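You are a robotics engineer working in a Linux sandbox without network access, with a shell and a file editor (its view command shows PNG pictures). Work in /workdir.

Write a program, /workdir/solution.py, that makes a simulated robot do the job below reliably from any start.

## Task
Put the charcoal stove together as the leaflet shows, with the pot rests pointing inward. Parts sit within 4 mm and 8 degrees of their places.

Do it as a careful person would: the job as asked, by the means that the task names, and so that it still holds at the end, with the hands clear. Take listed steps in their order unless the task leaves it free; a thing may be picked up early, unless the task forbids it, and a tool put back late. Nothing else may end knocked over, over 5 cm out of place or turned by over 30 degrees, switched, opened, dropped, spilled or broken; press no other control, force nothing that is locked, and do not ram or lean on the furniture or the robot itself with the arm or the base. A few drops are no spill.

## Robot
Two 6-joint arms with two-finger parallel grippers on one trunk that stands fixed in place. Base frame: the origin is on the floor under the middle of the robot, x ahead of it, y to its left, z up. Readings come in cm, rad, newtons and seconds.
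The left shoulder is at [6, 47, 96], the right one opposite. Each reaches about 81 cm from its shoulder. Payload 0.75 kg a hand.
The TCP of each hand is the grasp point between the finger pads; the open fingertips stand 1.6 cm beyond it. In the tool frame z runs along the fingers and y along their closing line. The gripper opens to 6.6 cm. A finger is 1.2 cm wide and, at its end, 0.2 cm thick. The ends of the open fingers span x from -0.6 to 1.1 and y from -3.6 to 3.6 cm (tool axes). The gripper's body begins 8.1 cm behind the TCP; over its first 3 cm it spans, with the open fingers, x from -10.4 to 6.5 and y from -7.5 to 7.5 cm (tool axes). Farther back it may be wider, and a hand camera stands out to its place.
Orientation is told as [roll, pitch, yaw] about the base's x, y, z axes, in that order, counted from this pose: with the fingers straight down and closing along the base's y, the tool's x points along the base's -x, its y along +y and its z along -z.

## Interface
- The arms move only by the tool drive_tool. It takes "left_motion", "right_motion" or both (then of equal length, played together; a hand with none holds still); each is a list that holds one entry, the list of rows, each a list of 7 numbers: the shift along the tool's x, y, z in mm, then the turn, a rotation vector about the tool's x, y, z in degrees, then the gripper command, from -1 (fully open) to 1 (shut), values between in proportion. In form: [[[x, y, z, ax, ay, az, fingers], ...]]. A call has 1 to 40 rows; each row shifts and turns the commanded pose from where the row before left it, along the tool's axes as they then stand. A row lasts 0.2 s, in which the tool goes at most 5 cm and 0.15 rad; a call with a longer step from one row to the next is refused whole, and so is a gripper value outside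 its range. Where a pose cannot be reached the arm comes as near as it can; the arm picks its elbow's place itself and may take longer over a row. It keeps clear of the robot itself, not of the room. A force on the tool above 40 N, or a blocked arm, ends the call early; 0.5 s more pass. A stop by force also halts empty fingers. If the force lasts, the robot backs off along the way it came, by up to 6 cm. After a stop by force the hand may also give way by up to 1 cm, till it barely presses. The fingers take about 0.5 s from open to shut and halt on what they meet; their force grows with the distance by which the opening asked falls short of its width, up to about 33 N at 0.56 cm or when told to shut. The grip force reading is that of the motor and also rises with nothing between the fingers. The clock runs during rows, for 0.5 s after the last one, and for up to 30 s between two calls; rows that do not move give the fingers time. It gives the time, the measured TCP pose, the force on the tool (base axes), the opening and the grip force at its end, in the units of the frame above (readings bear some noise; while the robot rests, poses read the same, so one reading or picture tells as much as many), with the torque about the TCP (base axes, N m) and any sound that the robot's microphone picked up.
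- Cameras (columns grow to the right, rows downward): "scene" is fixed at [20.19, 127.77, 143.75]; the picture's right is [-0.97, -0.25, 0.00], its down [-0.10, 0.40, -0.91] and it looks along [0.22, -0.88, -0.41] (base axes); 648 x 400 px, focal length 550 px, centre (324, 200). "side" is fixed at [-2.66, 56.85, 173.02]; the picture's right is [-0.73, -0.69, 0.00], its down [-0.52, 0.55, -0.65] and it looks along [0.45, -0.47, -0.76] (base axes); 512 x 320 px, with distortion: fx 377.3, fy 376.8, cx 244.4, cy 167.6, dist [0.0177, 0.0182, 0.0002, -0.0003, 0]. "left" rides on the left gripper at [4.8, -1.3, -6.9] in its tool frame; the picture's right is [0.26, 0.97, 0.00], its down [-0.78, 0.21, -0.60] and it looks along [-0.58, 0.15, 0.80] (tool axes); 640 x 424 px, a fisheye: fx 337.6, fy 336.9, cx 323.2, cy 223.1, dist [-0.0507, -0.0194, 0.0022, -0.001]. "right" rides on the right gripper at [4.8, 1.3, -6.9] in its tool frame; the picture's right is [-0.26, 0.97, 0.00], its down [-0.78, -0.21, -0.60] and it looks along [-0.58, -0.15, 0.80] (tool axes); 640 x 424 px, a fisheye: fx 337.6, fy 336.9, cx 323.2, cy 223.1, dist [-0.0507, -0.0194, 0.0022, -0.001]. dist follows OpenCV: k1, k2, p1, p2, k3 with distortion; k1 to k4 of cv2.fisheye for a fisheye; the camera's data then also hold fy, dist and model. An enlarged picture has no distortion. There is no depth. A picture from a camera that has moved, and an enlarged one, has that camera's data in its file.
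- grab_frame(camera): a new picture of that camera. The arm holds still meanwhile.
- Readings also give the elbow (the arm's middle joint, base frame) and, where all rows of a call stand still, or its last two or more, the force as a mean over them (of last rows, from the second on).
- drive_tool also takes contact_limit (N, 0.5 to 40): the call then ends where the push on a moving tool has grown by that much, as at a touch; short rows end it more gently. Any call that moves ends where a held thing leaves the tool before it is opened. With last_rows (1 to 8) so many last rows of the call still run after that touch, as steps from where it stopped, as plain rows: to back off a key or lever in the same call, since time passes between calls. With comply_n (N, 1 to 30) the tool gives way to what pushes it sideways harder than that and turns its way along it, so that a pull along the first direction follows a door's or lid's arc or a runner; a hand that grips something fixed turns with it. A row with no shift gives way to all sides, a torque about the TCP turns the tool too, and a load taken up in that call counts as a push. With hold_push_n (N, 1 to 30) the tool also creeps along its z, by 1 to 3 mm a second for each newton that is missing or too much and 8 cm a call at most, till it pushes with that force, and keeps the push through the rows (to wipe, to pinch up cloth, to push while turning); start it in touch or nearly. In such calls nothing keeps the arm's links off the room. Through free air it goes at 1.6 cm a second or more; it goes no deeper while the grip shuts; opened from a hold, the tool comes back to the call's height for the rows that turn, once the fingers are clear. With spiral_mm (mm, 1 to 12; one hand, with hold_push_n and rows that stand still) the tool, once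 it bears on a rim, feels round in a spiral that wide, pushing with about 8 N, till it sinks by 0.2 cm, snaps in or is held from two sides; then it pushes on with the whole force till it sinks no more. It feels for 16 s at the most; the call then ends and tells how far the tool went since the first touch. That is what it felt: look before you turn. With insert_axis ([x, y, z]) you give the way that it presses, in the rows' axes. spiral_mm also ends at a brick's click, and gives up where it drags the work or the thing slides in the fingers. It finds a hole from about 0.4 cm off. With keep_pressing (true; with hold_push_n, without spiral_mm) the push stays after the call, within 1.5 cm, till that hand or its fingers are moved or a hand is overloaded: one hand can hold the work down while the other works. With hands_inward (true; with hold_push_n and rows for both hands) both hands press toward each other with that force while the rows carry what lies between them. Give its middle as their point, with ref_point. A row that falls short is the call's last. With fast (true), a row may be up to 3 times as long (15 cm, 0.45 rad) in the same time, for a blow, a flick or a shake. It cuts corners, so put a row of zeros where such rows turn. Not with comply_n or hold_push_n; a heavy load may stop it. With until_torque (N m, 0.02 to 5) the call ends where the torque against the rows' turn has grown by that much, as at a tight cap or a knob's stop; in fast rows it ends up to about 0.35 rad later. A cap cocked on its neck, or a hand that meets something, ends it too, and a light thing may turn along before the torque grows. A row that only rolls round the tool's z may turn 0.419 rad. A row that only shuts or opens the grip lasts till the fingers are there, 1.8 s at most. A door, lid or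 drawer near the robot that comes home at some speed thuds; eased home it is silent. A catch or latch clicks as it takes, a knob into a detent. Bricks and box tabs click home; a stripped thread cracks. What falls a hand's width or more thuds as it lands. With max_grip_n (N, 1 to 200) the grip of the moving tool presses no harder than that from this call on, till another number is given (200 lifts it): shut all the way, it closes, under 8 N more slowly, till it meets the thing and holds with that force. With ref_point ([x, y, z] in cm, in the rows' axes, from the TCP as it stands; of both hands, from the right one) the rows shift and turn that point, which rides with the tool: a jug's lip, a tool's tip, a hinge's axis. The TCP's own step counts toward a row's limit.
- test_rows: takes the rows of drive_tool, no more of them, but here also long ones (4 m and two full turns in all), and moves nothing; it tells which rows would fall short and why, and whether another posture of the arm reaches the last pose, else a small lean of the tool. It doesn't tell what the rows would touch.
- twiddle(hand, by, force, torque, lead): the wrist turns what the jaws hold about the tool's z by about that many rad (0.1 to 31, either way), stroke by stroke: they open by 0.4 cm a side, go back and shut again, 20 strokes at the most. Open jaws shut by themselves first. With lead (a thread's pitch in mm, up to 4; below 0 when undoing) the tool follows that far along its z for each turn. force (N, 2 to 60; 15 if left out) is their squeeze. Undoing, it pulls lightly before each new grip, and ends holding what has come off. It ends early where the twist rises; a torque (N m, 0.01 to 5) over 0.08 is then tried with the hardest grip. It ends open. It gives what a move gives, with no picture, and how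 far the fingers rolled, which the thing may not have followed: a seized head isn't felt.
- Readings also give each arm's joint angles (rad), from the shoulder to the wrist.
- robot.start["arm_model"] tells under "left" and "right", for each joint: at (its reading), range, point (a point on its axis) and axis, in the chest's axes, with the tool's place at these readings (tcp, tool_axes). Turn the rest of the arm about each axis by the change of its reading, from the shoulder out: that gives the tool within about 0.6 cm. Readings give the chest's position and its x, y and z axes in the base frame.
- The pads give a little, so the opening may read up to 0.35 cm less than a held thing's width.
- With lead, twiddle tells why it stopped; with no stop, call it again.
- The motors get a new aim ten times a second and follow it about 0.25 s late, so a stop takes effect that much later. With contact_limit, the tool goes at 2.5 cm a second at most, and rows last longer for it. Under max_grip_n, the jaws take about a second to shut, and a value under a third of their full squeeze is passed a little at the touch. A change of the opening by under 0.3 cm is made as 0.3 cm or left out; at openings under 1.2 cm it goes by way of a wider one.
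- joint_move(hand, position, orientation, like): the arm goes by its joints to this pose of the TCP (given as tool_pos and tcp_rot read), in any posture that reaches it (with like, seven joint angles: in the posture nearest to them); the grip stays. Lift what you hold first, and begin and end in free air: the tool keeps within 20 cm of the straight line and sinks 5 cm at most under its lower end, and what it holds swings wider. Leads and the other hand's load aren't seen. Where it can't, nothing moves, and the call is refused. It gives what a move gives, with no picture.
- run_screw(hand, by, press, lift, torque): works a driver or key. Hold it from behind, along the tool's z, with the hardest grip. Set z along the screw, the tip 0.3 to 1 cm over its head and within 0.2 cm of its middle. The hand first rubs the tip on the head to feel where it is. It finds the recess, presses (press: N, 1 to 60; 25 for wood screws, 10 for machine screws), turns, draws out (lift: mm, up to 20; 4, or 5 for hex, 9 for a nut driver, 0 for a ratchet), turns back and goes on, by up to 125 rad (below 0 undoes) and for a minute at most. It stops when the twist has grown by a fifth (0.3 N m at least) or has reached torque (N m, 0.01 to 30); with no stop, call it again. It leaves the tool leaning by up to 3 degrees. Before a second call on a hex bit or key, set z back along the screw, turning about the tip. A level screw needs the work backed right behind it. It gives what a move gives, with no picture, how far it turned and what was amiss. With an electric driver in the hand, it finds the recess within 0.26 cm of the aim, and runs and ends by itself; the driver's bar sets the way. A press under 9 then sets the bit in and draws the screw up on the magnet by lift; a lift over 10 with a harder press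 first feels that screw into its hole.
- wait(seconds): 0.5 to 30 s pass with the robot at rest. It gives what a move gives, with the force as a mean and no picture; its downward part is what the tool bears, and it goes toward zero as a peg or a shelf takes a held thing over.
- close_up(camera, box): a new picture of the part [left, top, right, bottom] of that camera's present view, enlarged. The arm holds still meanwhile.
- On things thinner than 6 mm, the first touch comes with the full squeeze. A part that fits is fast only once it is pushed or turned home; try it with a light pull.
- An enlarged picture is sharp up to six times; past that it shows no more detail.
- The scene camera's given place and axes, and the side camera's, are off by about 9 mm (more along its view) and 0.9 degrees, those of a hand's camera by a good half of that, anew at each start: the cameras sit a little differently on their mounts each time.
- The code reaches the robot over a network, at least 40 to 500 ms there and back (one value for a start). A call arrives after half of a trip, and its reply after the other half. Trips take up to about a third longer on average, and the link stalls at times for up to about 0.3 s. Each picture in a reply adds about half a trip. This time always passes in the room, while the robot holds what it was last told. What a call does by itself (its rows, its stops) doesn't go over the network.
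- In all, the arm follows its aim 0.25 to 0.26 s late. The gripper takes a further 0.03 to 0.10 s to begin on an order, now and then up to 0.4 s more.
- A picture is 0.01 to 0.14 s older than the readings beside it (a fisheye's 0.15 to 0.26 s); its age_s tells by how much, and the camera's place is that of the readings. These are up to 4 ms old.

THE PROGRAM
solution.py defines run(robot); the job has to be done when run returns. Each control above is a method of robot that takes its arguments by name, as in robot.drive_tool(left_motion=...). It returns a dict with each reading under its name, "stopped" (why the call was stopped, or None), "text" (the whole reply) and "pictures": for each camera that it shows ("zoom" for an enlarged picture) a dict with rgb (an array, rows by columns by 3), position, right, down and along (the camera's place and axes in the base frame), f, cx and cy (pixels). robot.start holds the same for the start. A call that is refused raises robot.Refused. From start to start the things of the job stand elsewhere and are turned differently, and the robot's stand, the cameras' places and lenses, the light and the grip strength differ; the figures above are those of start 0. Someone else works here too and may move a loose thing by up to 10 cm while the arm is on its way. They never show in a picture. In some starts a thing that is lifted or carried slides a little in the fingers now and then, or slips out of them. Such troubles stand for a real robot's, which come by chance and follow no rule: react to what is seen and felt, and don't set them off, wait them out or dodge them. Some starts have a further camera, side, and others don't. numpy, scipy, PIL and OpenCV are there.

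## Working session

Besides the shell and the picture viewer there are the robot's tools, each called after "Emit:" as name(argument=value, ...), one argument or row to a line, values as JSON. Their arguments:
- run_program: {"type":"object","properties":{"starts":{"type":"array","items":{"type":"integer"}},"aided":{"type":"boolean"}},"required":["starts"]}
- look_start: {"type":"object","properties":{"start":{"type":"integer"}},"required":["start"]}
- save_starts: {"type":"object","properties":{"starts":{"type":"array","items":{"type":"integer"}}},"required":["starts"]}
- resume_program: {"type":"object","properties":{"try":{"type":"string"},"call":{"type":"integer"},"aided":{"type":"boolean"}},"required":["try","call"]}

Start 0 reads:
time: 0.0
left_tool_pos: [26.49, 11.86, 106.96]
left_tcp_rot: [0.017, 0.011, -0.002]
left_ft_force: [-0.3, 0.0, 1.1]
left_ft_torque: [0.02, 0.03, -0.03]
left_grip_width: 6.6
left_gripper_force: 0.1
left_joint angles: [1.042, 0.18, 0.0, 1.309, 0.0, 1.674, 1.04]
left_elbow: [11.71, 37.3, 124.5]
right_tool_pos: [24.03, -66.43, 100.45]
right_tcp_rot: [0.014, 0.014, -0.004]
right_ft_force: [-0.3, 0.4, -0.7]
right_ft_torque: [-0.02, -0.01, 0.0]
right_grip_width: 6.6
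right_gripper_force: 0.1
right_joint angles: [-0.82, -0.276, 0.0, 2.051, -0.002, 1.388, -0.819]
right_elbow: [4.29, -45.2, 126.5]
chest position: [-0.0, 0.0, 95.99]
chest axes: [[1.0, -0.0004, 0.0], [0.0004, 1.0, 0.0], [0.0, 0.0, 1.0]]
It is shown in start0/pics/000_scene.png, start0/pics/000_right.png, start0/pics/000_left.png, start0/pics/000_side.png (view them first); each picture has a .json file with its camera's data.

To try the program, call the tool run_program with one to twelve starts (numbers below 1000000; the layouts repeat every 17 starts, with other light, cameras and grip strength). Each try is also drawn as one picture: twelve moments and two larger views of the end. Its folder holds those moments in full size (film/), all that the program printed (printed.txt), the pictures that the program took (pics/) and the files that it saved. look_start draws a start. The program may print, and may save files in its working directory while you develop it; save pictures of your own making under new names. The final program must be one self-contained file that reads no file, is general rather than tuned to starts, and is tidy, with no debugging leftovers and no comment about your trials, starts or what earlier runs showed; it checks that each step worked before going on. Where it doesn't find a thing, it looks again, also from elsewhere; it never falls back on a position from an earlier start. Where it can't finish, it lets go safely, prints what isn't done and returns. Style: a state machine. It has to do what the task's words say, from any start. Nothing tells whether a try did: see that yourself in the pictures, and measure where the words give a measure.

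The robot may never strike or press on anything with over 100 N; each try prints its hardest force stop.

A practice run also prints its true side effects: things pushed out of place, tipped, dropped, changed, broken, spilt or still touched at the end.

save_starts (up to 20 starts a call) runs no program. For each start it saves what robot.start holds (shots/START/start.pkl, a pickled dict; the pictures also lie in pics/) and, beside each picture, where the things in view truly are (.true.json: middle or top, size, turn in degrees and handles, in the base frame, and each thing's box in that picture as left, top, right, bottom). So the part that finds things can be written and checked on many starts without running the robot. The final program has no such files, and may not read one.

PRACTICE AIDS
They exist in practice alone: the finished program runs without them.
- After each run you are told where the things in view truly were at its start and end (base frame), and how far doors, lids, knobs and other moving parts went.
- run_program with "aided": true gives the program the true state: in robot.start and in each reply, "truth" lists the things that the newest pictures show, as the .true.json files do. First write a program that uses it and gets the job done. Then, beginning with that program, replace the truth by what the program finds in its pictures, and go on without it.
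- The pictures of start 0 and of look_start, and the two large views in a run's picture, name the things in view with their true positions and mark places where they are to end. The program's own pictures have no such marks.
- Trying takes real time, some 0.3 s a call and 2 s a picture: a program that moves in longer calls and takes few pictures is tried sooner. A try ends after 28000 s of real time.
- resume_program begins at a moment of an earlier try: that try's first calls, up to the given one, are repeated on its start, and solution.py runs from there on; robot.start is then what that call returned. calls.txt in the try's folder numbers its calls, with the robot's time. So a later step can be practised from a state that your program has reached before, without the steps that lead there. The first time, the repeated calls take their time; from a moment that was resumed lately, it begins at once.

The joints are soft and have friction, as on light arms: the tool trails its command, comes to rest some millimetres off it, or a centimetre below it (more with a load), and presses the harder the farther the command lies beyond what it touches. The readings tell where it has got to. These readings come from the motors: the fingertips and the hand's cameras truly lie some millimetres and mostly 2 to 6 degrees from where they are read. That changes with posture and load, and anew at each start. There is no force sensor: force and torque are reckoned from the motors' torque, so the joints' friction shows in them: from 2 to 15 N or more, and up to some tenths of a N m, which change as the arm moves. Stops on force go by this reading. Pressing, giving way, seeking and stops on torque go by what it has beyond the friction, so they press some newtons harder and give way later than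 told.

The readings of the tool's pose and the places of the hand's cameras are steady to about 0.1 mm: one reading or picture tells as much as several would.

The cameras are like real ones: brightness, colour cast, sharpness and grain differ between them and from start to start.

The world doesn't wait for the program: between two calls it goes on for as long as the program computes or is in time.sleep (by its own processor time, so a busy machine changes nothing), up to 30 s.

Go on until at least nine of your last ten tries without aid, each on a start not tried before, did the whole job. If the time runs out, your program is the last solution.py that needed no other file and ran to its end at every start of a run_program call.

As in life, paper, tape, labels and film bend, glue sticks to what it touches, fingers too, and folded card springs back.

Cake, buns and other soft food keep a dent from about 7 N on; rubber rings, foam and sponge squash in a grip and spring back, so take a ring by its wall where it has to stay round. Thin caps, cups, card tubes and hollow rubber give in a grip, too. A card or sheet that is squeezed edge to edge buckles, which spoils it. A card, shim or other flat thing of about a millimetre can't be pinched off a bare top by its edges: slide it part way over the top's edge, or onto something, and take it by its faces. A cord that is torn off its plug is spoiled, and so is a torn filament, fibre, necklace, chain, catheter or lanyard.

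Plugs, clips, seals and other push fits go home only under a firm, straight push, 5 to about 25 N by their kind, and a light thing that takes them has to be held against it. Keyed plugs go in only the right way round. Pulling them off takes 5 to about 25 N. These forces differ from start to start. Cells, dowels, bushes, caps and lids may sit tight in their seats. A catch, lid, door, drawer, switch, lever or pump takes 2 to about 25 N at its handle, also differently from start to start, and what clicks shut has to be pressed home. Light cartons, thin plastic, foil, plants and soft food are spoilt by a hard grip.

```bash
cd /workdir; ls -laR . | head -60; for f in start0/pics/*.json; do echo $f; cat $f; echo; done; nproc; free -g
```

```text
.:
total 16
drwxr-xr-x  4 agent agent 4096 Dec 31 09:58 .
drwxr-xr-x 22 root  root  4096 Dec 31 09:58 ..
drwxr-xr-x  2 agent agent 4096 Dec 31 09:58 pics
drwxr-xr-x  3 agent agent 4096 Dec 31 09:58 start0

./pics:
total 8
drwxr-xr-x 2 agent agent 4096 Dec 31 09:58 .
drwxr-xr-x 4 agent agent 4096 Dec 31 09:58 ..

./start0:
total 12
drwxr-xr-x 3 agent agent 4096 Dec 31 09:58 .
drwxr-xr-x 4 agent agent 4096 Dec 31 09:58 ..
drwxr-xr-x 2 agent agent 4096 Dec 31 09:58 pics

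./start0/pics:
total 1368
drwxr-xr-x 2 agent agent   4096 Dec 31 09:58 .
drwxr-xr-x 3 agent agent   4096 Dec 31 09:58 ..
-rw-r--r-- 1 agent agent    271 Jan  1  1970 000_left.json
-rw-r--r-- 1 agent agent 363354 Jan  1  1970 000_left.png
-rw-r--r-- 1 agent agent    273 Jan  1  1970 000_right.json
-rw-r--r-- 1 agent agent 361005 Jan  1  1970 000_right.png
-rw-r--r-- 1 agent agent    198 Jan  1  1970 000_scene.json
-rw-r--r-- 1 agent agent 385597 Jan  1  1970 000_scene.png
-rw-r--r-- 1 agent agent    275 Jan  1  1970 000_side.json
-rw-r--r-- 1 agent agent 256711 Jan  1  1970 000_side.png
start0/pics/000_left.json
{"position": [21.8, 10.46, 113.85], "right": [-0.2543, 0.9669, 0.0189], "down": [0.7817, 0.194, 0.5928], "along": [0.5695, 0.1656, -0.8051], "f": 337.6, "cx": 323.2, "cy": 223.1, "fy": 336.9, "dist": [-0.0507, -0.0194, 0.0022, -0.001], "model": "fisheye", "age_s": 0.219}
start0/pics/000_right.json
{"position": [19.24, -65.28, 107.53], "right": [0.258, 0.9661, 0.0103], "down": [0.7834, -0.2155, 0.583], "along": [0.5655, -0.1423, -0.8124], "f": 337.6, "cx": 323.2, "cy": 223.1, "fy": 336.9, "dist": [-0.0507, -0.0194, 0.0022, -0.001], "model": "fisheye", "age_s": 0.229}
start0/pics/000_scene.json
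{"position": [20.19, 127.77, 143.75], "right": [-0.9691, -0.2466, 0.0], "down": [-0.1018, 0.3999, -0.9109], "along": [0.2247, -0.8827, -0.4127], "f": 549.5, "cx": 324.0, "cy": 200.0, "age_s": 0.039}
start0/pics/000_side.json
{"position": [-2.66, 56.85, 173.02], "right": [-0.7254, -0.6884, 0.0], "down": [-0.5234, 0.5515, -0.6495], "along": [0.4471, -0.4711, -0.7604], "f": 377.3, "cx": 244.4, "cy": 167.6, "fy": 376.8, "dist": [0.0177, 0.0182, 0.0002, -0.0003, 0], "model": "radial", "age_s": 0.053}
2
               total        used        free      shared  buff/cache   available
Mem:               3           0           3           0           0           3
Swap:              0           0           0
```

View /workdir/start0/pics/000_scene.png

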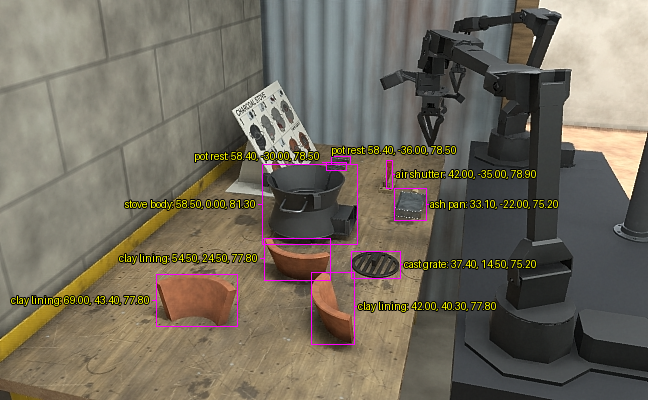

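View /workdir/start0/pics/000_right.png

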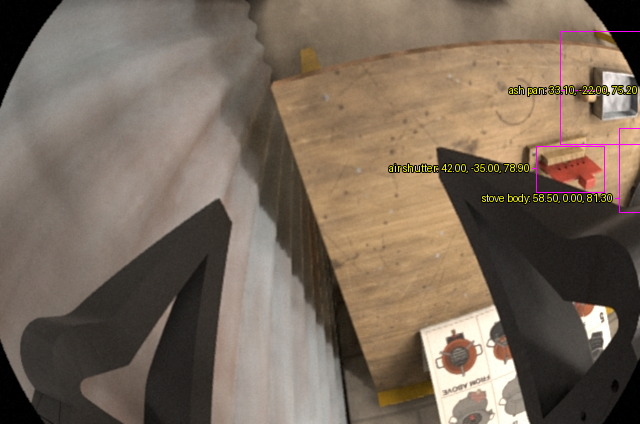

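View /workdir/start0/pics/000_left.png

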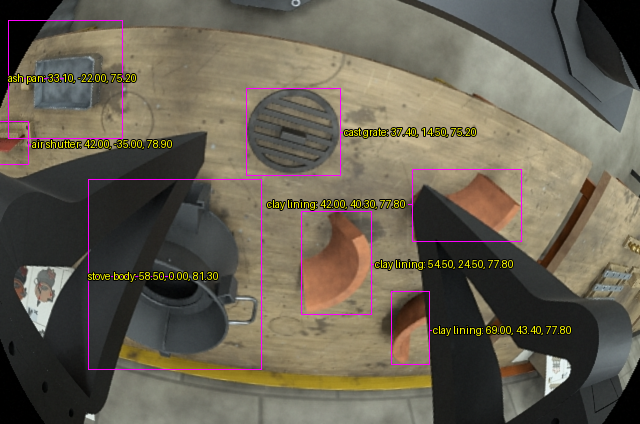

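View /workdir/start0/pics/000_side.png

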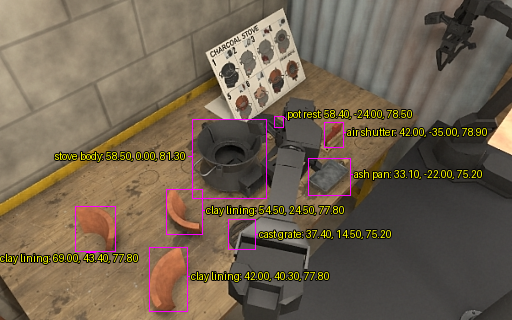

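Emit:
save_starts(
  starts=[0,1,2,3,4,5,6,7,8,9,10,11,12,13,14,15,16],
)

```text
shots/0: start.pkl, pics/000_scene.true.json, pics/000_right.true.json, pics/000_left.true.json, pics/000_side.true.json
shots/1: start.pkl, pics/000_scene.true.json, pics/000_right.true.json, pics/000_left.true.json, pics/000_side.true.json
shots/2: start.pkl, pics/000_scene.true.json, pics/000_right.true.json, pics/000_left.true.json, pics/000_side.true.json
shots/3: start.pkl, pics/000_scene.true.json, pics/000_right.true.json, pics/000_left.true.json, pics/000_side.true.json
shots/4: start.pkl, pics/000_scene.true.json, pics/000_right.true.json, pics/000_left.true.json, pics/000_side.true.json
shots/5: start.pkl, pics/000_scene.true.json, pics/000_right.true.json, pics/000_left.true.json, pics/000_side.true.json
shots/6: start.pkl, pics/000_scene.true.json, pics/000_right.true.json, pics/000_left.true.json, pics/000_side.true.json
shots/7: start.pkl, pics/000_scene.true.json, pics/000_right.true.json, pics/000_left.true.json, pics/000_side.true.json
shots/8: start.pkl, pics/000_scene.true.json, pics/000_right.true.json, pics/000_left.true.json, pics/000_side.true.json
shots/9: start.pkl, pics/000_scene.true.json, pics/000_right.true.json, pics/000_left.true.json, pics/000_side.true.json
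shots/10: start.pkl, pics/000_scene.true.json, pics/000_right.true.json, pics/000_left.true.json, pics/000_side.true.json
shots/11: start.pkl, pics/000_scene.true.json, pics/000_right.true.json, pics/000_left.true.json, pics/000_side.true.json
shots/12: start.pkl, pics/000_scene.true.json, pics/000_right.true.json, pics/000_left.true.json, pics/000_side.true.json
shots/13: start.pkl, pics/000_scene.true.json, pics/000_right.true.json, pics/000_left.true.json, pics/000_side.true.json
shots/14: start.pkl, pics/000_scene.true.json, pics/000_right.true.json, pics/000_left.true.json, pics/000_side.true.json
shots/15: start.pkl, pics/000_scene.true.json, pics/000_right.true.json, pics/000_left.true.json, pics/000_side.true.json
shots/16: start.pkl, pics/000_scene.true.json, pics/000_right.true.json, pics/000_left.true.json, pics/000_side.true.json
```

```bash
cd /workdir; cat > solution.py <<'E'
import pickle, numpy as np
from PIL import Image
def run(robot):
    s=robot.start
    print(s.keys()); print(s['text'])
    print(s['arm_model'])
    for i,(c,b) in enumerate([('side',[200,5,312,125]),('scene',[220,75,330,195]),('scene',[255,150,365,250]),('scene',[315,140,435,230]),('side',[185,110,275,200])]):
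        r=robot.close_up(camera=c,box=b)
        print(r.keys(), r['text'])
        Image.fromarray(r['pictures']['zoom']['rgb']).save(f'z{i}.png')
E
```

```text
(no output)
```

Emit:
run_program(
  starts=[0],
  aided=true,
)

```text
start 0: the program ran to its end; ended at 1 s after 5 calls; force stops 0; side effects: none; picture: runs/002_start0/film.png
truly, at the start (base frame, cm): ash pan middle [33.1, -22.0, 75.2], turned -1.0 degrees; air shutter middle [42.0, -35.0, 78.9], turned -90.0 degrees; cast grate middle [37.4, 14.5, 75.2], turned 84.0 degrees; clay lining middle [54.5, 24.5, 77.8], turned 79.0 degrees; clay lining middle [69.0, 43.4, 77.8], turned -84.0 degrees; clay lining middle [42.0, 40.3, 77.8], turned 31.0 degrees; pot rest middle [58.4, -24.0, 78.5], turned 0.0 degrees; pot rest middle [58.4, -30.0, 78.5], turned 0.0 degrees; pot rest middle [58.4, -36.0, 78.5], turned 0.0 degrees; stove body middle [58.5, 0.0, 81.3], turned -90.0 degrees
truly, at the end (base frame, cm): ash pan middle [33.1, -22.0, 75.2], turned -1.0 degrees; air shutter middle [42.0, -35.0, 78.9], turned -90.0 degrees; cast grate middle [37.4, 14.5, 75.2], turned 84.0 degrees; clay lining middle [54.5, 24.5, 77.8], turned 79.0 degrees; clay lining middle [69.0, 43.4, 77.8], turned -84.0 degrees; clay lining middle [42.0, 40.3, 77.8], turned 31.0 degrees; pot rest middle [58.4, -24.0, 78.5], turned 0.0 degrees; pot rest middle [58.4, -30.0, 78.5], turned 0.0 degrees; pot rest middle [58.4, -36.0, 78.5], turned 0.0 degrees; stove body middle [58.5, 0.0, 81.3], turned -90.0 degrees
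[-0.02, -0.01, 0.0]
right_grip_width: 6.6
right_gripper_force: 0.1
right_joint angles: [-0.82, -0.276, 0.0, 2.051, -0.002, 1.388, -0.819]
right_elbow: [4.29, -45.2, 126.5]
chest position: [-0.0, 0.0, 95.99]
chest axes: [[1.0, -0.0004, 0.0], [0.0004, 1.0, 0.0], [0.0, 0.0, 1.0]]
{'left': {'at': [1.04266, 0.17907, 0.0, 1.30917, 0.00052, 1.67395, 1.03987], 'range': [[-3.05433, 3.05433], [-1.81514, 1.22173], [0.0, 0.0], [0.03491, 3.10669], [-3.05433, 3.05433], [-1.8326, 2.19911], [-3.05433, 3.05433]], 'point': [[6.0, 47.0, -4.8], [6.0, 47.0, 0.0], [6.0, 47.0, 0.0], [11.65, 37.32, 28.46], [21.69, 20.11, 30.11], [26.71, 11.5, 30.93], [26.6, 11.68, 20.46]], 'axis': [[0.0, 0.0, -1.0], [0.8637, 0.504, 0.0], [0.0, 0.0, 0.0], [0.8637, 0.504, 0.0], [-0.5023, 0.8608, -0.0825], [0.8637, 0.5039, -0.0005], [0.0108, -0.0175, 0.9998]], 'slides': [False, False, False, False, False, False, False], 'tcp': [26.51, 11.85, 10.96], 'tool_axes': [[-0.9999, 0.0019, 0.0101], [0.0021, 0.9998, 0.0175], [-0.01, 0.0175, -0.9998]]}, 'right': {'at': [-0.821, -0.27646, 0.0, 2.05094, -0.00105, 1.38789, -0.81908], 'range': [[-3.05433, 3.05433], [-1.81514, 1.22173], [0.0, 0.0], [0.03491, 3.10669], [-3.05433, 3.05433], [-1.8326, 2.19911], [-3.05433, 3.05433]], 'point': [[6.0, -47.0, -4.81], [6.0, -47.0, 0.0], [6.0, -47.0, 0.0], [4.33, -45.2, 30.49], [17.67, -59.54, 26.44], [24.35, -66.7, 24.42], [24.19, -66.55, 13.94]], 'axis': [[0.0, 0.0, 1.0], [0.7318, 0.6815, 0.0], [0.0, 0.0, 0.0], [0.7318, 0.6815, 0.0], [0.6674, -0.7167, -0.2024], [0.7317, 0.6817, -0.0009], [-0.0149, 0.0147, -0.9998]], 'slides': [False, False, False, False, False, False, False], 'tcp': [24.06, -66.41, 4.45], 'tool_axes': [[-0.9999, 0.0023, 0.0142], [0.0025, 0.9999, 0.0146], [-0.0142, 0.0147, -0.9998]]}}
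dict_keys(['stopped', 'text', '2.67 times; it has an f, cx and cy of its own', 'truth', 'pictures']) 2.67 times; it has an f, cx and cy of its own
dict_keys(['stopped', 'text', '3.33 times; it has an f, cx and cy of its own', 'truth', 'pictures']) 3.33 times; it has an f, cx and cy of its own
dict_keys(['stopped', 'text', '4.00 times; it has an f, cx and cy of its own', 'truth', 'pictures']) 4.00 times; it has an f, cx and cy of its own
dict_keys(['stopped', 'text', '4.44 times; it has an f, cx and cy of its own', 'truth', 'pictures']) 4.44 times; it has an f, cx and cy of its own
dict_keys(['stopped', 'text', '3.55 times; it has an f, cx and cy of its own', 'truth', 'pictures']) 3.55 times; it has an f, cx and cy of its own
```

```bash
cd /workdir; ls -R runs/002_start0 shots/0 shots/1; cat runs/002_start0/printed.txt | head -30; cat shots/0/pics/000_scene.true.json; python3 -c "
from PIL import Image
for i in range(5): print(Image.open(f'runs/002_start0/z{i}.png').size)"; pip list 2>/dev/null; python3 --version; which gcc g++ cc clang
```

```text
runs/002_start0:
calls.txt
film
film.png
pics
printed.txt
solution.py
z0.png
z1.png
z2.png
z3.png
z4.png

runs/002_start0/film:
00_0s.png
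01_0s.png
02_0s.png
03_0s.png
04_0s.png
05_0s.png
06_1s.png
07_1s.png
08_1s.png
09_1s.png
10_1s.png
11_1s.png

runs/002_start0/pics:
000_left.json
000_left.png
000_right.json
000_right.png
000_scene.json
000_scene.png
000_side.json
000_side.png
001_zoom.json
001_zoom.png
002_zoom.json
002_zoom.png
003_zoom.json
003_zoom.png
004_zoom.json
004_zoom.png
005_zoom.json
005_zoom.png

shots/0:
pics
start.pkl

shots/0/pics:
000_left.json
000_left.png
000_left.true.json
000_right.json
000_right.png
000_right.true.json
000_scene.json
000_scene.png
000_scene.true.json
000_side.json
000_side.png
000_side.true.json

shots/1:
pics
start.pkl

shots/1/pics:
000_left.json
000_left.png
000_left.true.json
000_right.json
000_right.png
000_right.true.json
000_scene.json
000_scene.png
000_scene.true.json
000_side.json
000_side.png
000_side.true.json
dict_keys(['stopped', 'text', 'time', 'left_tool_pos', 'left_tcp_rot', 'left_ft_force', 'left_ft_torque', 'left_grip_width', 'left_gripper_force', 'left_joint angles', 'left_elbow', 'right_tool_pos', 'right_tcp_rot', 'right_ft_force', 'right_ft_torque', 'right_grip_width', 'right_gripper_force', 'right_joint angles', 'right_elbow', 'chest position', 'chest axes', 'truth', 'pictures', 'arm_model'])
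time: 0.0
left_tool_pos: [26.49, 11.86, 106.96]
left_tcp_rot: [0.017, 0.011, -0.002]
left_ft_force: [-0.3, 0.0, 1.1]
left_ft_torque: [0.02, 0.03, -0.03]
left_grip_width: 6.6
left_gripper_force: 0.1
left_joint angles: [1.042, 0.18, 0.0, 1.309, 0.0, 1.674, 1.04]
left_elbow: [11.71, 37.3, 124.5]
right_tool_pos: [24.03, -66.43, 100.45]
right_tcp_rot: [0.014, 0.014, -0.004]
right_ft_force: [-0.3, 0.4, -0.7]
right_ft_torque: [-0.02, -0.01, 0.0]
right_grip_width: 6.6
right_gripper_force: 0.1
right_joint angles: [-0.82, -0.276, 0.0, 2.051, -0.002, 1.388, -0.819]
right_elbow: [4.29, -45.2, 126.5]
chest position: [-0.0, 0.0, 95.99]
chest axes: [[1.0, -0.0004, 0.0], [0.0004, 1.0, 0.0], [0.0, 0.0, 1.0]]
{'left': {'at': [1.04266, 0.17907, 0.0, 1.30917, 0.00052, 1.67395, 1.03987], 'range': [[-3.05433, 3.05433], [-1.81514, 1.22173], [0.0, 0.0], [0.03491, 3.10669], [-3.05433, 3.05433], [-1.8326, 2.19911], [-3.05433, 3.05433]], 'point': [[6.0, 47.0, -4.8], [6.0, 47.0, 0.0], [6.0, 47.0, 0.0], [11.65, 37.32, 28.46], [21.69, 20.11, 30.11], [26.71, 11.5, 30.93], [26.6, 11.68, 20.46]], 'axis': [[0.0, 0.0, -1.0], [0.8637, 0.504, 0.0], [0.0, 0.0, 0.0], [0.8637, 0.504, 0.0], [-0.5023, 0.8608, -0.0825], [0.8637, 0.5039, -0.0005], [0.0108, -0.0175, 0.9998]], 'slides': [False, False, False, False, False, False, False], 'tcp': [26.51, 11.85, 10.96], 'tool_axes': [[-0.9999, 0.0019, 0.0101], [0.0021, 0.9998, 0.0175], [-0.01, 0.0175, -0.9998]]}, 'right': {'at': [-0.821, -0.27646, 0.0, 2.05094, -0.00105, 1.38789, -0.81908], 'range': [[-3.05433, 3.05433], [-1.81514, 1.22173], [0.0, 0.0], [0.03491, 3.10669], [-3.05433, 3.05433], [-1.8326, 2.19911], [-3.05433, 3.05433]], 'point': [[6.0, -47.0, -4.81], [6.0, -47.0, 0.0], [6.0, -47.0, 0.0], [4.33, -45.2, 30.49], [17.67, -59.54, 26.44], [24.35, -66.7, 24.42],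 [24.19, -66.55, 13.94]], 'axis': [[0.0, 0.0, 1.0], [0.7318, 0.6815, 0.0], [0.0, 0.0, 0.0], [0.7318, 0.6815, 0.0], [0.6674, -0.7167, -0.2024], [0.7317, 0.6817, -0.0009], [-0.0149, 0.0147, -0.9998]], 'slides': [False, False, False, False, False, False, False], 'tcp': [24.06, -66.41, 4.45], 'tool_axes': [[-0.9999, 0.0023, 0.0142], [0.0025, 0.9999, 0.0146], [-0.0142, 0.0147, -0.9998]]}}
dict_keys(['stopped', 'text', '2.67 times; it has an f, cx and cy of its own', 'truth', 'pictures']) 2.67 times; it has an f, cx and cy of its own
dict_keys(['stopped', 'text', '3.33 times; it has an f, cx and cy of its own', 'truth', 'pictures']) 3.33 times; it has an f, cx and cy of its own
dict_keys(['stopped', 'text', '4.00 times; it has an f, cx and cy of its own', 'truth', 'pictures']) 4.00 times; it has an f, cx and cy of its own
dict_keys(['stopped', 'text', '4.44 times; it has an f, cx and cy of its own', 'truth', 'pictures']) 4.44 times; it has an f, cx and cy of its own
dict_keys(['stopped', 'text', '3.55 times; it has an f, cx and cy of its own', 'truth', 'pictures']) 3.55 times; it has an f, cx and cy of its own
{"time_s": 0.0, "things": [{"name": "ash pan", "centre": [33.1, -22.0, 75.2], "size": [7.7, 17.2, 2.4], "yaw": -1.0, "tilt": 0, "foot_top_z": [74.0, 76.4], "box": [394, 188, 426, 220]}, {"name": "air shutter", "centre": [42.0, -35.0, 78.9], "size": [9.4, 1.4, 7.4], "yaw": -90.0, "tilt": 0, "foot_top_z": [75.2, 82.6], "box": [386, 160, 392, 188]}, {"name": "cast grate", "centre": [37.4, 14.5, 75.2], "size": [11.6, 11.6, 2.4], "yaw": 84.0, "tilt": 0, "foot_top_z": [74.0, 76.4], "box": [351, 251, 400, 278]}, {"name": "clay lining", "centre": [54.5, 24.5, 77.8], "size": [6.9, 17.1, 7.6], "yaw": 79.0, "tilt": 0, "foot_top_z": [74.0, 81.6], "box": [264, 238, 330, 280]}, {"name":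 "clay lining", "centre": [69.0, 43.4, 77.8], "size": [6.9, 17.1, 7.6], "yaw": -84.0, "tilt": 0, "foot_top_z": [74.0, 81.6], "box": [156, 274, 237, 326]}, {"name": "clay lining", "centre": [42.0, 40.3, 77.8], "size": [6.9, 17.1, 7.6], "yaw": 31.0, "tilt": 0, "foot_top_z": [74.0, 81.6], "box": [311, 272, 354, 344]}, {"name": "pot rest", "centre": [58.4, -24.0, 78.5], "size": [6.1, 1.2, 6.4], "yaw": 0.0, "tilt": 3, "foot_top_z": [75.1, 81.8]}, {"name": "pot rest", "centre": [58.4, -30.0, 78.5], "size": [6.1, 1.2, 6.4], "yaw": 0.0, "tilt": 3, "foot_top_z": [75.1, 81.8], "box": [326, 162, 346, 170]}, {"name": "pot rest", "centre": [58.4, -36.0, 78.5], "size": [6.1, 1.2, 6.4], "yaw": 0.0, "tilt": 3, "foot_top_z": [75.1, 81.8], "box": [331, 156, 350, 164]}, {"name": "stove body", "centre": [58.5, 0.0, 81.3], "size": [28.0, 25.2, 14.6], "yaw": -90.0, "tilt": 0, "foot_top_z": [74.0, 88.6], "box": [262, 164, 357, 244]}]}(512, 320)
(648, 400)
(648, 400)
(648, 400)
(512, 320)
Python 3.13.15which: no gcc in (/usr/local/sbin:/usr/local/bin:/usr/sbin:/usr/bin:/sbin:/bin)
which: no g++ in (/usr/local/sbin:/usr/local/bin:/usr/sbin:/usr/bin:/sbin:/bin)
which: no cc in (/usr/local/sbin:/usr/local/bin:/usr/sbin:/usr/bin:/sbin:/bin)
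which: no clang in (/usr/local/sbin:/usr/local/bin:/usr/sbin:/usr/bin:/sbin:/bin)
```

View /workdir/runs/002_start0/z0.png

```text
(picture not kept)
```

```bash
cd /workdir; python3 -c "
from PIL import Image
W=Image.new('RGB',(1296,800))
for k,i in enumerate([1,2,3,4]): W.paste(Image.open(f'runs/002_start0/z{i}.png'),((k%2)*648,(k//2)*400))
W.save('pics/a.png')
import numpy,scipy,cv2;print(numpy.__version__,scipy.__version__,cv2.__version__)
"; python3 - <<'E'
import json,glob,pickle
for s in range(17):
    th={}
    for f in sorted(glob.glob(f'/workdir/shots/{s}/pics/*.true.json')):
        for t in json.load(open(f))['things']:
            th[(t['name'],tuple(t['centre']))]=t
    st=pickle.load(open(f'/workdir/shots/{s}/start.pkl','rb'))
    print('---',s,list(st['pictures']),st['left_tool_pos'],st['right_tool_pos'],st['chest position'],st['chest axes'][0], [st['pictures'][c]['position'] for c in ('scene','side') if c in st['pictures']])
    print('  '+'; '.join(f"{k[0]} {k[1]} {t['yaw']}"+(f" {t['size']}" if s<3 else '') for k,t in sorted(th.items())))
E
python3 -c "
import pkgutil
print([m.name for m in pkgutil.iter_modules() if 'site-packages' in str(m.module_finder)])"
```

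```text
2.3.5 1.16.1 4.12.0
--- 0 ['scene', 'right', 'left', 'side'] [26.49, 11.86, 106.96] [24.03, -66.43, 100.45] [-0.0, 0.0, 95.99] [1.0, -0.0004, 0.0] [array([ 20.19, 127.77, 143.75]), array([ -2.66,  56.85, 173.02])]
  air shutter (42.0, -35.0, 78.9) -90.0 [9.4, 1.4, 7.4]; ash pan (33.1, -22.0, 75.2) -1.0 [7.7, 17.2, 2.4]; cast grate (37.4, 14.5, 75.2) 84.0 [11.6, 11.6, 2.4]; clay lining (42.0, 40.3, 77.8) 31.0 [6.9, 17.1, 7.6]; clay lining (54.5, 24.5, 77.8) 79.0 [6.9, 17.1, 7.6]; clay lining (69.0, 43.4, 77.8) -84.0 [6.9, 17.1, 7.6]; pot rest (58.4, -36.0, 78.5) 0.0 [6.1, 1.2, 6.4]; pot rest (58.4, -30.0, 78.5) 0.0 [6.1, 1.2, 6.4]; pot rest (58.4, -24.0, 78.5) 0.0 [6.1, 1.2, 6.4]; stove body (58.5, 0.0, 81.3) -90.0 [28.0, 25.2, 14.6]
--- 1 ['scene', 'right', 'left', 'side'] [27.69, 8.43, 105.63] [31.42, -16.1, 105.5] [-0.01, 0.0, 95.99] [1.0, -0.0004, 0.0] [array([-21.97, -69.21, 136.53]), array([ 75.96,  73.51, 169.29])]
  air shutter (37.0, -35.0, 78.9) -90.0 [9.4, 1.4, 7.4]; ash pan (34.6, -10.7, 75.2) 177.0 [7.7, 17.2, 2.4]; cast grate (32.5, 16.6, 75.2) -100.0 [11.6, 11.6, 2.4]; clay lining (36.7, 50.2, 77.8) -50.0 [6.9, 17.1, 7.6]; clay lining (51.5, 22.4, 77.8) -96.0 [6.9, 17.1, 7.6]; clay lining (55.3, 42.3, 77.8) -18.0 [6.9, 17.1, 7.6]; pot rest (53.4, -36.0, 78.5) 0.0 [6.1, 1.2, 6.4]; pot rest (53.4, -30.0, 78.5) 0.0 [6.1, 1.2, 6.4]; pot rest (53.4, -24.0, 78.5) 0.0 [6.1, 1.2, 6.4]; stove body (53.5, 0.0, 81.3) -90.0 [28.0, 25.2, 14.6]
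--- 2 ['scene', 'right', 'left', 'side'] [28.4, 5.5, 105.36] [43.27, -25.91, 100.64] [0.01, -0.01, 96.01] [1.0, -0.0004, 0.0] [array([ 20.86,  91.15, 116.75]), array([ 10.57, 135.87, 195.84])]
  air shutter (42.0, -40.0, 78.9) -90.0 [9.4, 1.4, 7.4]; ash pan (36.7, -26.6, 75.2) -77.0 [7.7, 17.2, 2.4]; cast grate (38.2, 13.1, 75.2) -49.0 [11.6, 11.6, 2.4]; clay lining (37.8, 36.0, 77.8) -1.0 [6.9, 17.1, 7.6]; clay lining (61.5, 34.3, 77.8) 72.0 [6.9, 17.1, 7.6]; clay lining (64.2, 14.3, 77.8) -88.0 [6.9, 17.1, 7.6]; pot rest (58.4, -41.0, 78.5) 0.0 [6.1, 1.2, 6.4]; pot rest (58.4, -35.0, 78.5) 0.0 [6.1, 1.2, 6.4]; pot rest (58.4, -29.0, 78.5) 0.0 [6.1, 1.2, 6.4]; stove body (58.5, -5.0, 81.3) -90.0 [28.0, 25.2, 14.6]; stove leaflet (79.7, -44.1, 87.3) -104.0 [42.0, 19.3, 26.5]
--- 3 ['scene', 'right', 'left', 'side'] [34.78, 6.17, 100.48] [34.92, -22.92, 104.49] [0.01, -0.0, 96.02] [1.0, -0.0004, 0.0] [array([ 14.94,   7.08, 193.48]), array([ 56.32,  54.02, 175.95])]
  air shutter (37.0, -40.0, 78.9) -90.0; ash pan (38.6, -24.8, 75.2) -88.0; cast grate (31.4, 0.7, 75.2) -154.0; clay lining (32.3, 27.2, 77.8) -33.0; clay lining (46.4, 32.2, 77.8) -176.0; clay lining (61.6, 21.3, 77.8) -65.0; pot rest (53.4, -41.0, 78.5) 0.0; pot rest (53.4, -35.0, 78.5) 0.0; pot rest (53.4, -29.0, 78.5) 0.0; stove body (53.5, -5.0, 81.3) -90.0
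--- 4 ['scene', 'right', 'left', 'side'] [27.72, 8.35, 107.92] [30.58, -17.87, 111.18] [0.0, -0.01, 96.0] [1.0, -0.0004, 0.0] [array([  4.94,  96.37, 113.42]), array([ -7.04, -69.37, 201.86])]
  air shutter (37.0, -35.0, 78.9) -90.0; ash pan (38.6, -22.0, 75.2) -105.0; cast grate (35.0, 22.4, 75.2) 177.0; clay lining (35.0, 39.8, 77.8) -20.0; clay lining (55.0, 39.2, 77.8) 134.0; clay lining (60.6, 22.7, 77.8) -67.0; pot rest (53.4, -36.0, 78.5) 0.0; pot rest (53.4, -30.0, 78.5) 0.0; pot rest (53.4, -24.0, 78.5) 0.0; stove body (53.5, 0.0, 81.3) -90.0
--- 5 ['scene', 'right', 'left', 'side'] [28.58, 4.65, 106.75] [35.21, -22.52, 103.38] [-0.0, 0.01, 96.0] [1.0, -0.0004, 0.0] [array([-27.28,  76.74, 112.02]), array([-19.71, -75.53, 147.37])]
  air shutter (37.0, -40.0, 78.9) -90.0; ash pan (39.7, -24.9, 75.2) -91.0; cast grate (32.1, -3.9, 75.2) -2.0; clay lining (37.9, 37.6, 77.8) 43.0; clay lining (45.1, 21.3, 77.8) 85.0; clay lining (55.3, 36.1, 77.8) 169.0; pot rest (53.4, -41.0, 78.5) 0.0; pot rest (53.4, -35.0, 78.5) 0.0; pot rest (53.4, -29.0, 78.5) 0.0; stove body (53.5, -5.0, 81.3) -90.0
--- 6 ['scene', 'right', 'left', 'side'] [33.59, 10.92, 100.58] [31.35, -16.36, 108.61] [0.01, 0.0, 96.0] [1.0, 0.0, 0.0] [array([ -0.8 ,  96.43, 130.56]), array([ -8.36, 152.19, 190.08])]
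  air shutter (37.0, -30.0, 78.9) -90.0; ash pan (37.6, -17.0, 75.2) -73.0; cast grate (31.2, 3.9, 75.2) 137.0; clay lining (35.1, 38.8, 77.8) -167.0; clay lining (56.3, 30.9, 77.8) -86.0; clay lining (57.3, 47.9, 77.8) 34.0; pot rest (53.4, -31.0, 78.5) 0.0; pot rest (53.4, -25.0, 78.5) 0.0; pot rest (53.4, -19.0, 78.5) 0.0; stove body (53.5, 5.0, 81.3) -90.0
--- 7 ['scene', 'right', 'left', 'side'] [34.42, 7.92, 100.49] [29.32, -19.8, 109.5] [-0.01, 0.02, 96.0] [1.0, 0.0, 0.0] [array([ 30.56,   4.4 , 196.86]), array([-26.42, -75.63, 181.84])]
  air shutter (37.0, -35.0, 78.9) -90.0; ash pan (33.5, -21.0, 75.2) -79.0; cast grate (32.8, 7.2, 75.2) -97.0; clay lining (31.0, 26.1, 77.8) -4.0; clay lining (49.9, 46.1, 77.8) 138.0; clay lining (52.4, 21.3, 77.8) -103.0; pot rest (53.4, -36.0, 78.5) 0.0; pot rest (53.4, -30.0, 78.5) 0.0; pot rest (53.4, -24.0, 78.5) 0.0; stove body (53.5, 0.0, 81.3) -90.0
--- 8 ['scene', 'right', 'left', 'side'] [28.26, 6.07, 107.77] [31.43, -16.17, 108.06] [-0.02, 0.01, 96.0] [1.0, 0.0, 0.0] [array([-21.09, -66.  , 132.27]), array([ 74.92,  63.14, 165.06])]
  air shutter (37.0, -35.0, 78.9) -90.0; ash pan (63.6, -27.6, 75.2) -4.0; cast grate (30.2, 4.9, 75.2) 84.0; clay lining (35.6, 30.6, 77.8) 90.0; clay lining (62.9, 38.2, 77.8) -65.0; clay lining (67.1, 21.6, 77.8) -110.0; pot rest (53.4, -36.0, 78.5) 0.0; pot rest (53.4, -30.0, 78.5) 0.0; pot rest (53.4, -24.0, 78.5) 0.0; stove body (53.5, 0.0, 81.3) -90.0
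--- 9 ['scene', 'right', 'left', 'side'] [37.51, 18.34, 100.65] [30.59, -17.63, 109.3] [-0.0, -0.0, 96.0] [1.0, -0.0004, 0.0] [array([ 17.93, 106.74, 109.96]), array([-21.14,  81.12, 195.69])]
  air shutter (37.0, -35.0, 78.9) -90.0; ash pan (32.2, -14.2, 75.2) 178.0; cast grate (33.7, 22.1, 75.2) -81.0; clay lining (36.4, 46.2, 77.8) 158.0; clay lining (59.7, 24.5, 77.8) 103.0; clay lining (62.4, 38.6, 77.8) -96.0; pot rest (53.4, -36.0, 78.5) 0.0; pot rest (53.4, -30.0, 78.5) 0.0; pot rest (53.4, -24.0, 78.5) 0.0; stove body (53.5, 0.0, 81.3) -90.0
--- 10 ['scene', 'right', 'left', 'side'] [31.81, 15.46, 106.41] [36.55, -20.13, 100.65] [-0.0, 0.0, 95.98] [1.0, 0.0, 0.0] [array([ 10.14,  25.67, 193.28]), array([ 72.65,  75.82, 164.89])]
  air shutter (37.0, -30.0, 78.9) -90.0; ash pan (34.0, -16.4, 75.2) -85.0; cast grate (30.5, 3.5, 75.2) -98.0; clay lining (38.9, 35.1, 77.8) -5.0; clay lining (45.6, 50.6, 77.8) 87.0; clay lining (60.5, 32.2, 77.8) -68.0; pot rest (53.4, -31.0, 78.5) 0.0; pot rest (53.4, -25.0, 78.5) 0.0; pot rest (53.4, -19.0, 78.5) 0.0; stove body (53.5, 5.0, 81.3) -90.0
--- 11 ['scene', 'right', 'left', 'side'] [36.51, 20.44, 103.73] [28.0, -6.81, 108.1] [0.0, -0.0, 95.99] [1.0, -0.0004, 0.0] [array([-18.96, -69.92, 133.6 ]), array([ 77.01,  87.64, 156.1 ])]
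  air shutter (42.0, -30.0, 78.9) -90.0; ash pan (39.6, -6.5, 75.2) -2.0; cast grate (35.9, 24.9, 75.2) -76.0; clay lining (34.8, 47.3, 77.8) 160.0; clay lining (53.3, 49.2, 77.8) -8.0; clay lining (63.1, 27.7, 77.8) 94.0; pot rest (58.4, -31.0, 78.5) 0.0; pot rest (58.4, -25.0, 78.5) 0.0; pot rest (58.4, -19.0, 78.5) 0.0; stove body (58.5, 5.0, 81.3) -90.0
--- 12 ['scene', 'right', 'left', 'side'] [27.44, 9.31, 107.68] [37.07, -19.11, 100.73] [-0.01, 0.01, 96.0] [1.0, -0.0004, 0.0] [array([-11.87, 117.48, 142.46]), array([ 16.6 , -59.14, 167.34])]
  air shutter (37.0, -35.0, 78.9) -90.0; ash pan (32.6, -12.7, 75.2) 169.0; cast grate (32.3, 20.8, 75.2) 4.0; clay lining (44.9, 44.7, 77.8) -93.0; clay lining (55.1, 19.1, 77.8) -90.0; clay lining (65.3, 37.5, 77.8) 71.0; pot rest (53.4, -36.0, 78.5) 0.0; pot rest (53.4, -30.0, 78.5) 0.0; pot rest (53.4, -24.0, 78.5) 0.0; stove body (53.5, 0.0, 81.3) -90.0; stove leaflet (77.7, -25.8, 87.3) -89.0
--- 13 ['scene', 'right', 'left', 'side'] [32.68, 13.61, 102.62] [26.17, -12.33, 109.25] [-0.01, -0.01, 95.99] [1.0, -0.0004, 0.0] [array([ 10.42, -19.96, 193.67]), array([ 66.1 ,  61.09, 174.29])]
  air shutter (37.0, -35.0, 78.9) -90.0; ash pan (35.7, -23.2, 75.2) -81.0; cast grate (39.3, 25.4, 75.2) -99.0; clay lining (31.2, 43.2, 77.8) 27.0; clay lining (51.0, 42.5, 77.8) 142.0; clay lining (56.7, 26.3, 77.8) 97.0; pot rest (53.4, -36.0, 78.5) 0.0; pot rest (53.4, -30.0, 78.5) 0.0; pot rest (53.4, -24.0, 78.5) 0.0; stove body (53.5, 0.0, 81.3) -90.0
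--- 14 ['scene', 'right', 'left', 'side'] [28.28, 6.05, 104.05] [37.32, -18.57, 100.64] [-0.01, -0.01, 96.0] [1.0, -0.0004, 0.0] [array([ -1.48,  85.08, 134.05]), array([ -1.46, -58.22, 171.49])]
  air shutter (37.0, -35.0, 78.9) -90.0; ash pan (63.1, -34.0, 75.2) 2.0; cast grate (31.0, 7.3, 75.2) -105.0; clay lining (33.2, 36.9, 77.8) -115.0; clay lining (53.6, 39.7, 77.8) 51.0; clay lining (65.5, 23.9, 77.8) 100.0; pot rest (53.4, -36.0, 78.5) 0.0; pot rest (53.4, -30.0, 78.5) 0.0; pot rest (53.4, -24.0, 78.5) 0.0; stove body (53.5, 0.0, 81.3) -90.0
--- 15 ['scene', 'right', 'left', 'side'] [28.63, 4.15, 106.82] [35.09, -22.7, 107.91] [0.0, -0.02, 96.0] [1.0, -0.0004, 0.0] [array([-12.43,   1.56, 149.09]), array([ 16.  ,  82.63, 144.63])]
  air shutter (47.0, -40.0, 78.9) -90.0; ash pan (40.0, -32.2, 75.2) -173.0; cast grate (40.7, -8.1, 75.2) -69.0; clay lining (42.6, 20.5, 77.8) 19.0; clay lining (59.1, 35.7, 77.8) -143.0; clay lining (63.2, 17.9, 77.8) -68.0; pot rest (63.4, -41.0, 78.5) 0.0; pot rest (63.4, -35.0, 78.5) 0.0; pot rest (63.4, -29.0, 78.5) 0.0; stove body (63.5, -5.0, 81.3) -90.0
--- 16 ['scene', 'right', 'left', 'side'] [27.49, 9.22, 105.25] [25.42, -65.18, 106.44] [-0.01, 0.01, 95.99] [1.0, -0.0004, 0.0] [array([ -1.82, 100.04, 119.39]), array([ 45.11,  95.58, 207.65])]
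  air shutter (42.0, -30.0, 78.9) -90.0; ash pan (38.5, -9.5, 75.2) 6.0; cast grate (35.8, 14.4, 75.2) 142.0; clay lining (46.7, 56.0, 77.8) 22.0; clay lining (60.0, 37.8, 77.8) -84.0; clay lining (67.8, 26.9, 77.8) -92.0; pot rest (58.4, -31.0, 78.5) 0.0; pot rest (58.4, -25.0, 78.5) 0.0; pot rest (58.4, -19.0, 78.5) 0.0; stove body (58.5, 5.0, 81.3) -90.0
['OpenGL', 'PIL', 'absl', 'etils', 'fsspec', 'glfw', 'importlib_resources', 'mujoco', 'numpy', 'scipy', 'typing_extensions', 'zipp']
```

View /workdir/pics/a.png

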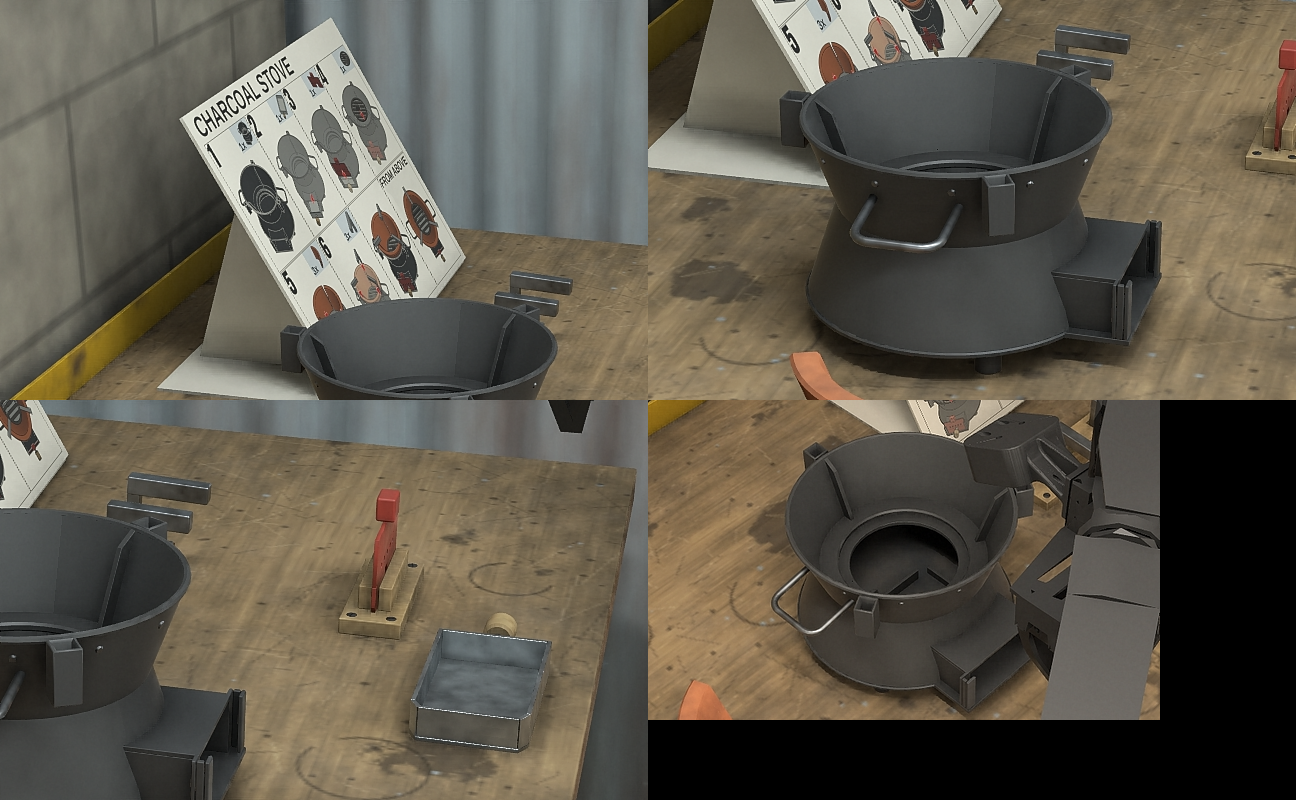

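```bash
cd /workdir; python3 -c "
from PIL import Image
W=Image.new('RGB',(648*3,400*3))
for k,i in enumerate(range(1,10)): W.paste(Image.open(f'shots/{i}/pics/000_scene.png'),((k%3)*648,(k//3)*400))
W.save('pics/a.png')
import pickle
for s in range(17):
    st=pickle.load(open(f'shots/{s}/start.pkl','rb'))
    print(s,[(c,p['rgb'].shape[:2],p['f'],p['cx'],p['cy'],p.get('model'),p.get('dist') if c=='left' else '') for c,p in st['pictures'].items() if c!='right'])
"
cat > solution.py <<'E'
import pickle, numpy as np
from PIL import Image
def run(robot):
    s=robot.start
    for t in s['truth']: print(t)
    for c in ('scene','side'):
        p=s['pictures'][c]
        print(c,{k:v for k,v in p.items() if k!='rgb'})
E
```

```text
0 [('scene', (400, 648), 549.5, 324.0, 200.0, None, ''), ('left', (424, 640), 337.6, 323.2, 223.1, 'fisheye', array([-0.0507, -0.0194,  0.0022, -0.001 ])), ('side', (320, 512), 377.3, 244.4, 167.6, 'radial', '')]
1 [('scene', (400, 648), 540.7, 324.0, 200.0, None, ''), ('left', (424, 640), 337.6, 323.2, 223.1, 'fisheye', array([-0.0507, -0.0194,  0.0022, -0.001 ])), ('side', (320, 512), 345.4, 244.4, 167.6, 'radial', '')]
2 [('scene', (400, 648), 518.5, 324.0, 200.0, None, ''), ('left', (424, 640), 337.6, 323.2, 223.1, 'fisheye', array([-0.0507, -0.0194,  0.0022, -0.001 ])), ('side', (320, 512), 445.0, 244.4, 167.6, 'radial', '')]
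3 [('scene', (400, 648), 440.1, 324.0, 200.0, None, ''), ('left', (424, 640), 337.6, 323.2, 223.1, 'fisheye', array([-0.0507, -0.0194,  0.0022, -0.001 ])), ('side', (320, 512), 332.4, 244.4, 167.6, 'radial', '')]
4 [('scene', (400, 648), 549.5, 324.0, 200.0, None, ''), ('left', (424, 640), 337.6, 323.2, 223.1, 'fisheye', array([-0.0507, -0.0194,  0.0022, -0.001 ])), ('side', (320, 512), 445.0, 244.4, 167.6, 'radial', '')]
5 [('scene', (400, 648), 549.5, 324.0, 200.0, None, ''), ('left', (424, 640), 337.6, 323.2, 223.1, 'fisheye', array([-0.0507, -0.0194,  0.0022, -0.001 ])), ('side', (320, 512), 445.0, 244.4, 167.6, 'radial', '')]
6 [('scene', (400, 648), 549.5, 324.0, 200.0, None, ''), ('left', (424, 640), 337.6, 323.2, 223.1, 'fisheye', array([-0.0507, -0.0194,  0.0022, -0.001 ])), ('side', (320, 512), 445.0, 244.4, 167.6, 'radial', '')]
7 [('scene', (400, 648), 384.1, 324.0, 200.0, None, ''), ('left', (424, 640), 337.6, 323.2, 223.1, 'fisheye', array([-0.0507, -0.0194,  0.0022, -0.001 ])), ('side', (320, 512), 445.0, 244.4, 167.6, 'radial', '')]
8 [('scene', (400, 648), 549.5, 324.0, 200.0, None, ''), ('left', (424, 640), 337.6, 323.2, 223.1, 'fisheye', array([-0.0507, -0.0194,  0.0022, -0.001 ])), ('side', (320, 512), 305.6, 244.4, 167.6, 'radial', '')]
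9 [('scene', (400, 648), 549.5, 324.0, 200.0, None, ''), ('left', (424, 640), 337.6, 323.2, 223.1, 'fisheye', array([-0.0507, -0.0194,  0.0022, -0.001 ])), ('side', (320, 512), 445.0, 244.4, 167.6, 'radial', '')]
10 [('scene', (400, 648), 437.0, 324.0, 200.0, None, ''), ('left', (424, 640), 337.6, 323.2, 223.1, 'fisheye', array([-0.0507, -0.0194,  0.0022, -0.001 ])), ('side', (320, 512), 346.2, 244.4, 167.6, 'radial', '')]
11 [('scene', (400, 648), 518.2, 324.0, 200.0, None, ''), ('left', (424, 640), 337.6, 323.2, 223.1, 'fisheye', array([-0.0507, -0.0194,  0.0022, -0.001 ])), ('side', (320, 512), 348.8, 244.4, 167.6, 'radial', '')]
12 [('scene', (400, 648), 549.5, 324.0, 200.0, None, ''), ('left', (424, 640), 337.6, 323.2, 223.1, 'fisheye', array([-0.0507, -0.0194,  0.0022, -0.001 ])), ('side', (320, 512), 326.2, 244.4, 167.6, 'radial', '')]
13 [('scene', (400, 648), 510.1, 324.0, 200.0, None, ''), ('left', (424, 640), 337.6, 323.2, 223.1, 'fisheye', array([-0.0507, -0.0194,  0.0022, -0.001 ])), ('side', (320, 512), 300.3, 244.4, 167.6, 'radial', '')]
14 [('scene', (400, 648), 508.8, 324.0, 200.0, None, ''), ('left', (424, 640), 337.6, 323.2, 223.1, 'fisheye', array([-0.0507, -0.0194,  0.0022, -0.001 ])), ('side', (320, 512), 421.0, 244.4, 167.6, 'radial', '')]
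15 [('scene', (400, 648), 286.3, 324.0, 200.0, None, ''), ('left', (424, 640), 337.6, 323.2, 223.1, 'fisheye', array([-0.0507, -0.0194,  0.0022, -0.001 ])), ('side', (320, 512), 440.8, 244.4, 167.6, 'radial', '')]
16 [('scene', (400, 648), 549.5, 324.0, 200.0, None, ''), ('left', (424, 640), 337.6, 323.2, 223.1, 'fisheye', array([-0.0507, -0.0194,  0.0022, -0.001 ])), ('side', (320, 512), 322.2, 244.4, 167.6, 'radial', '')]
```

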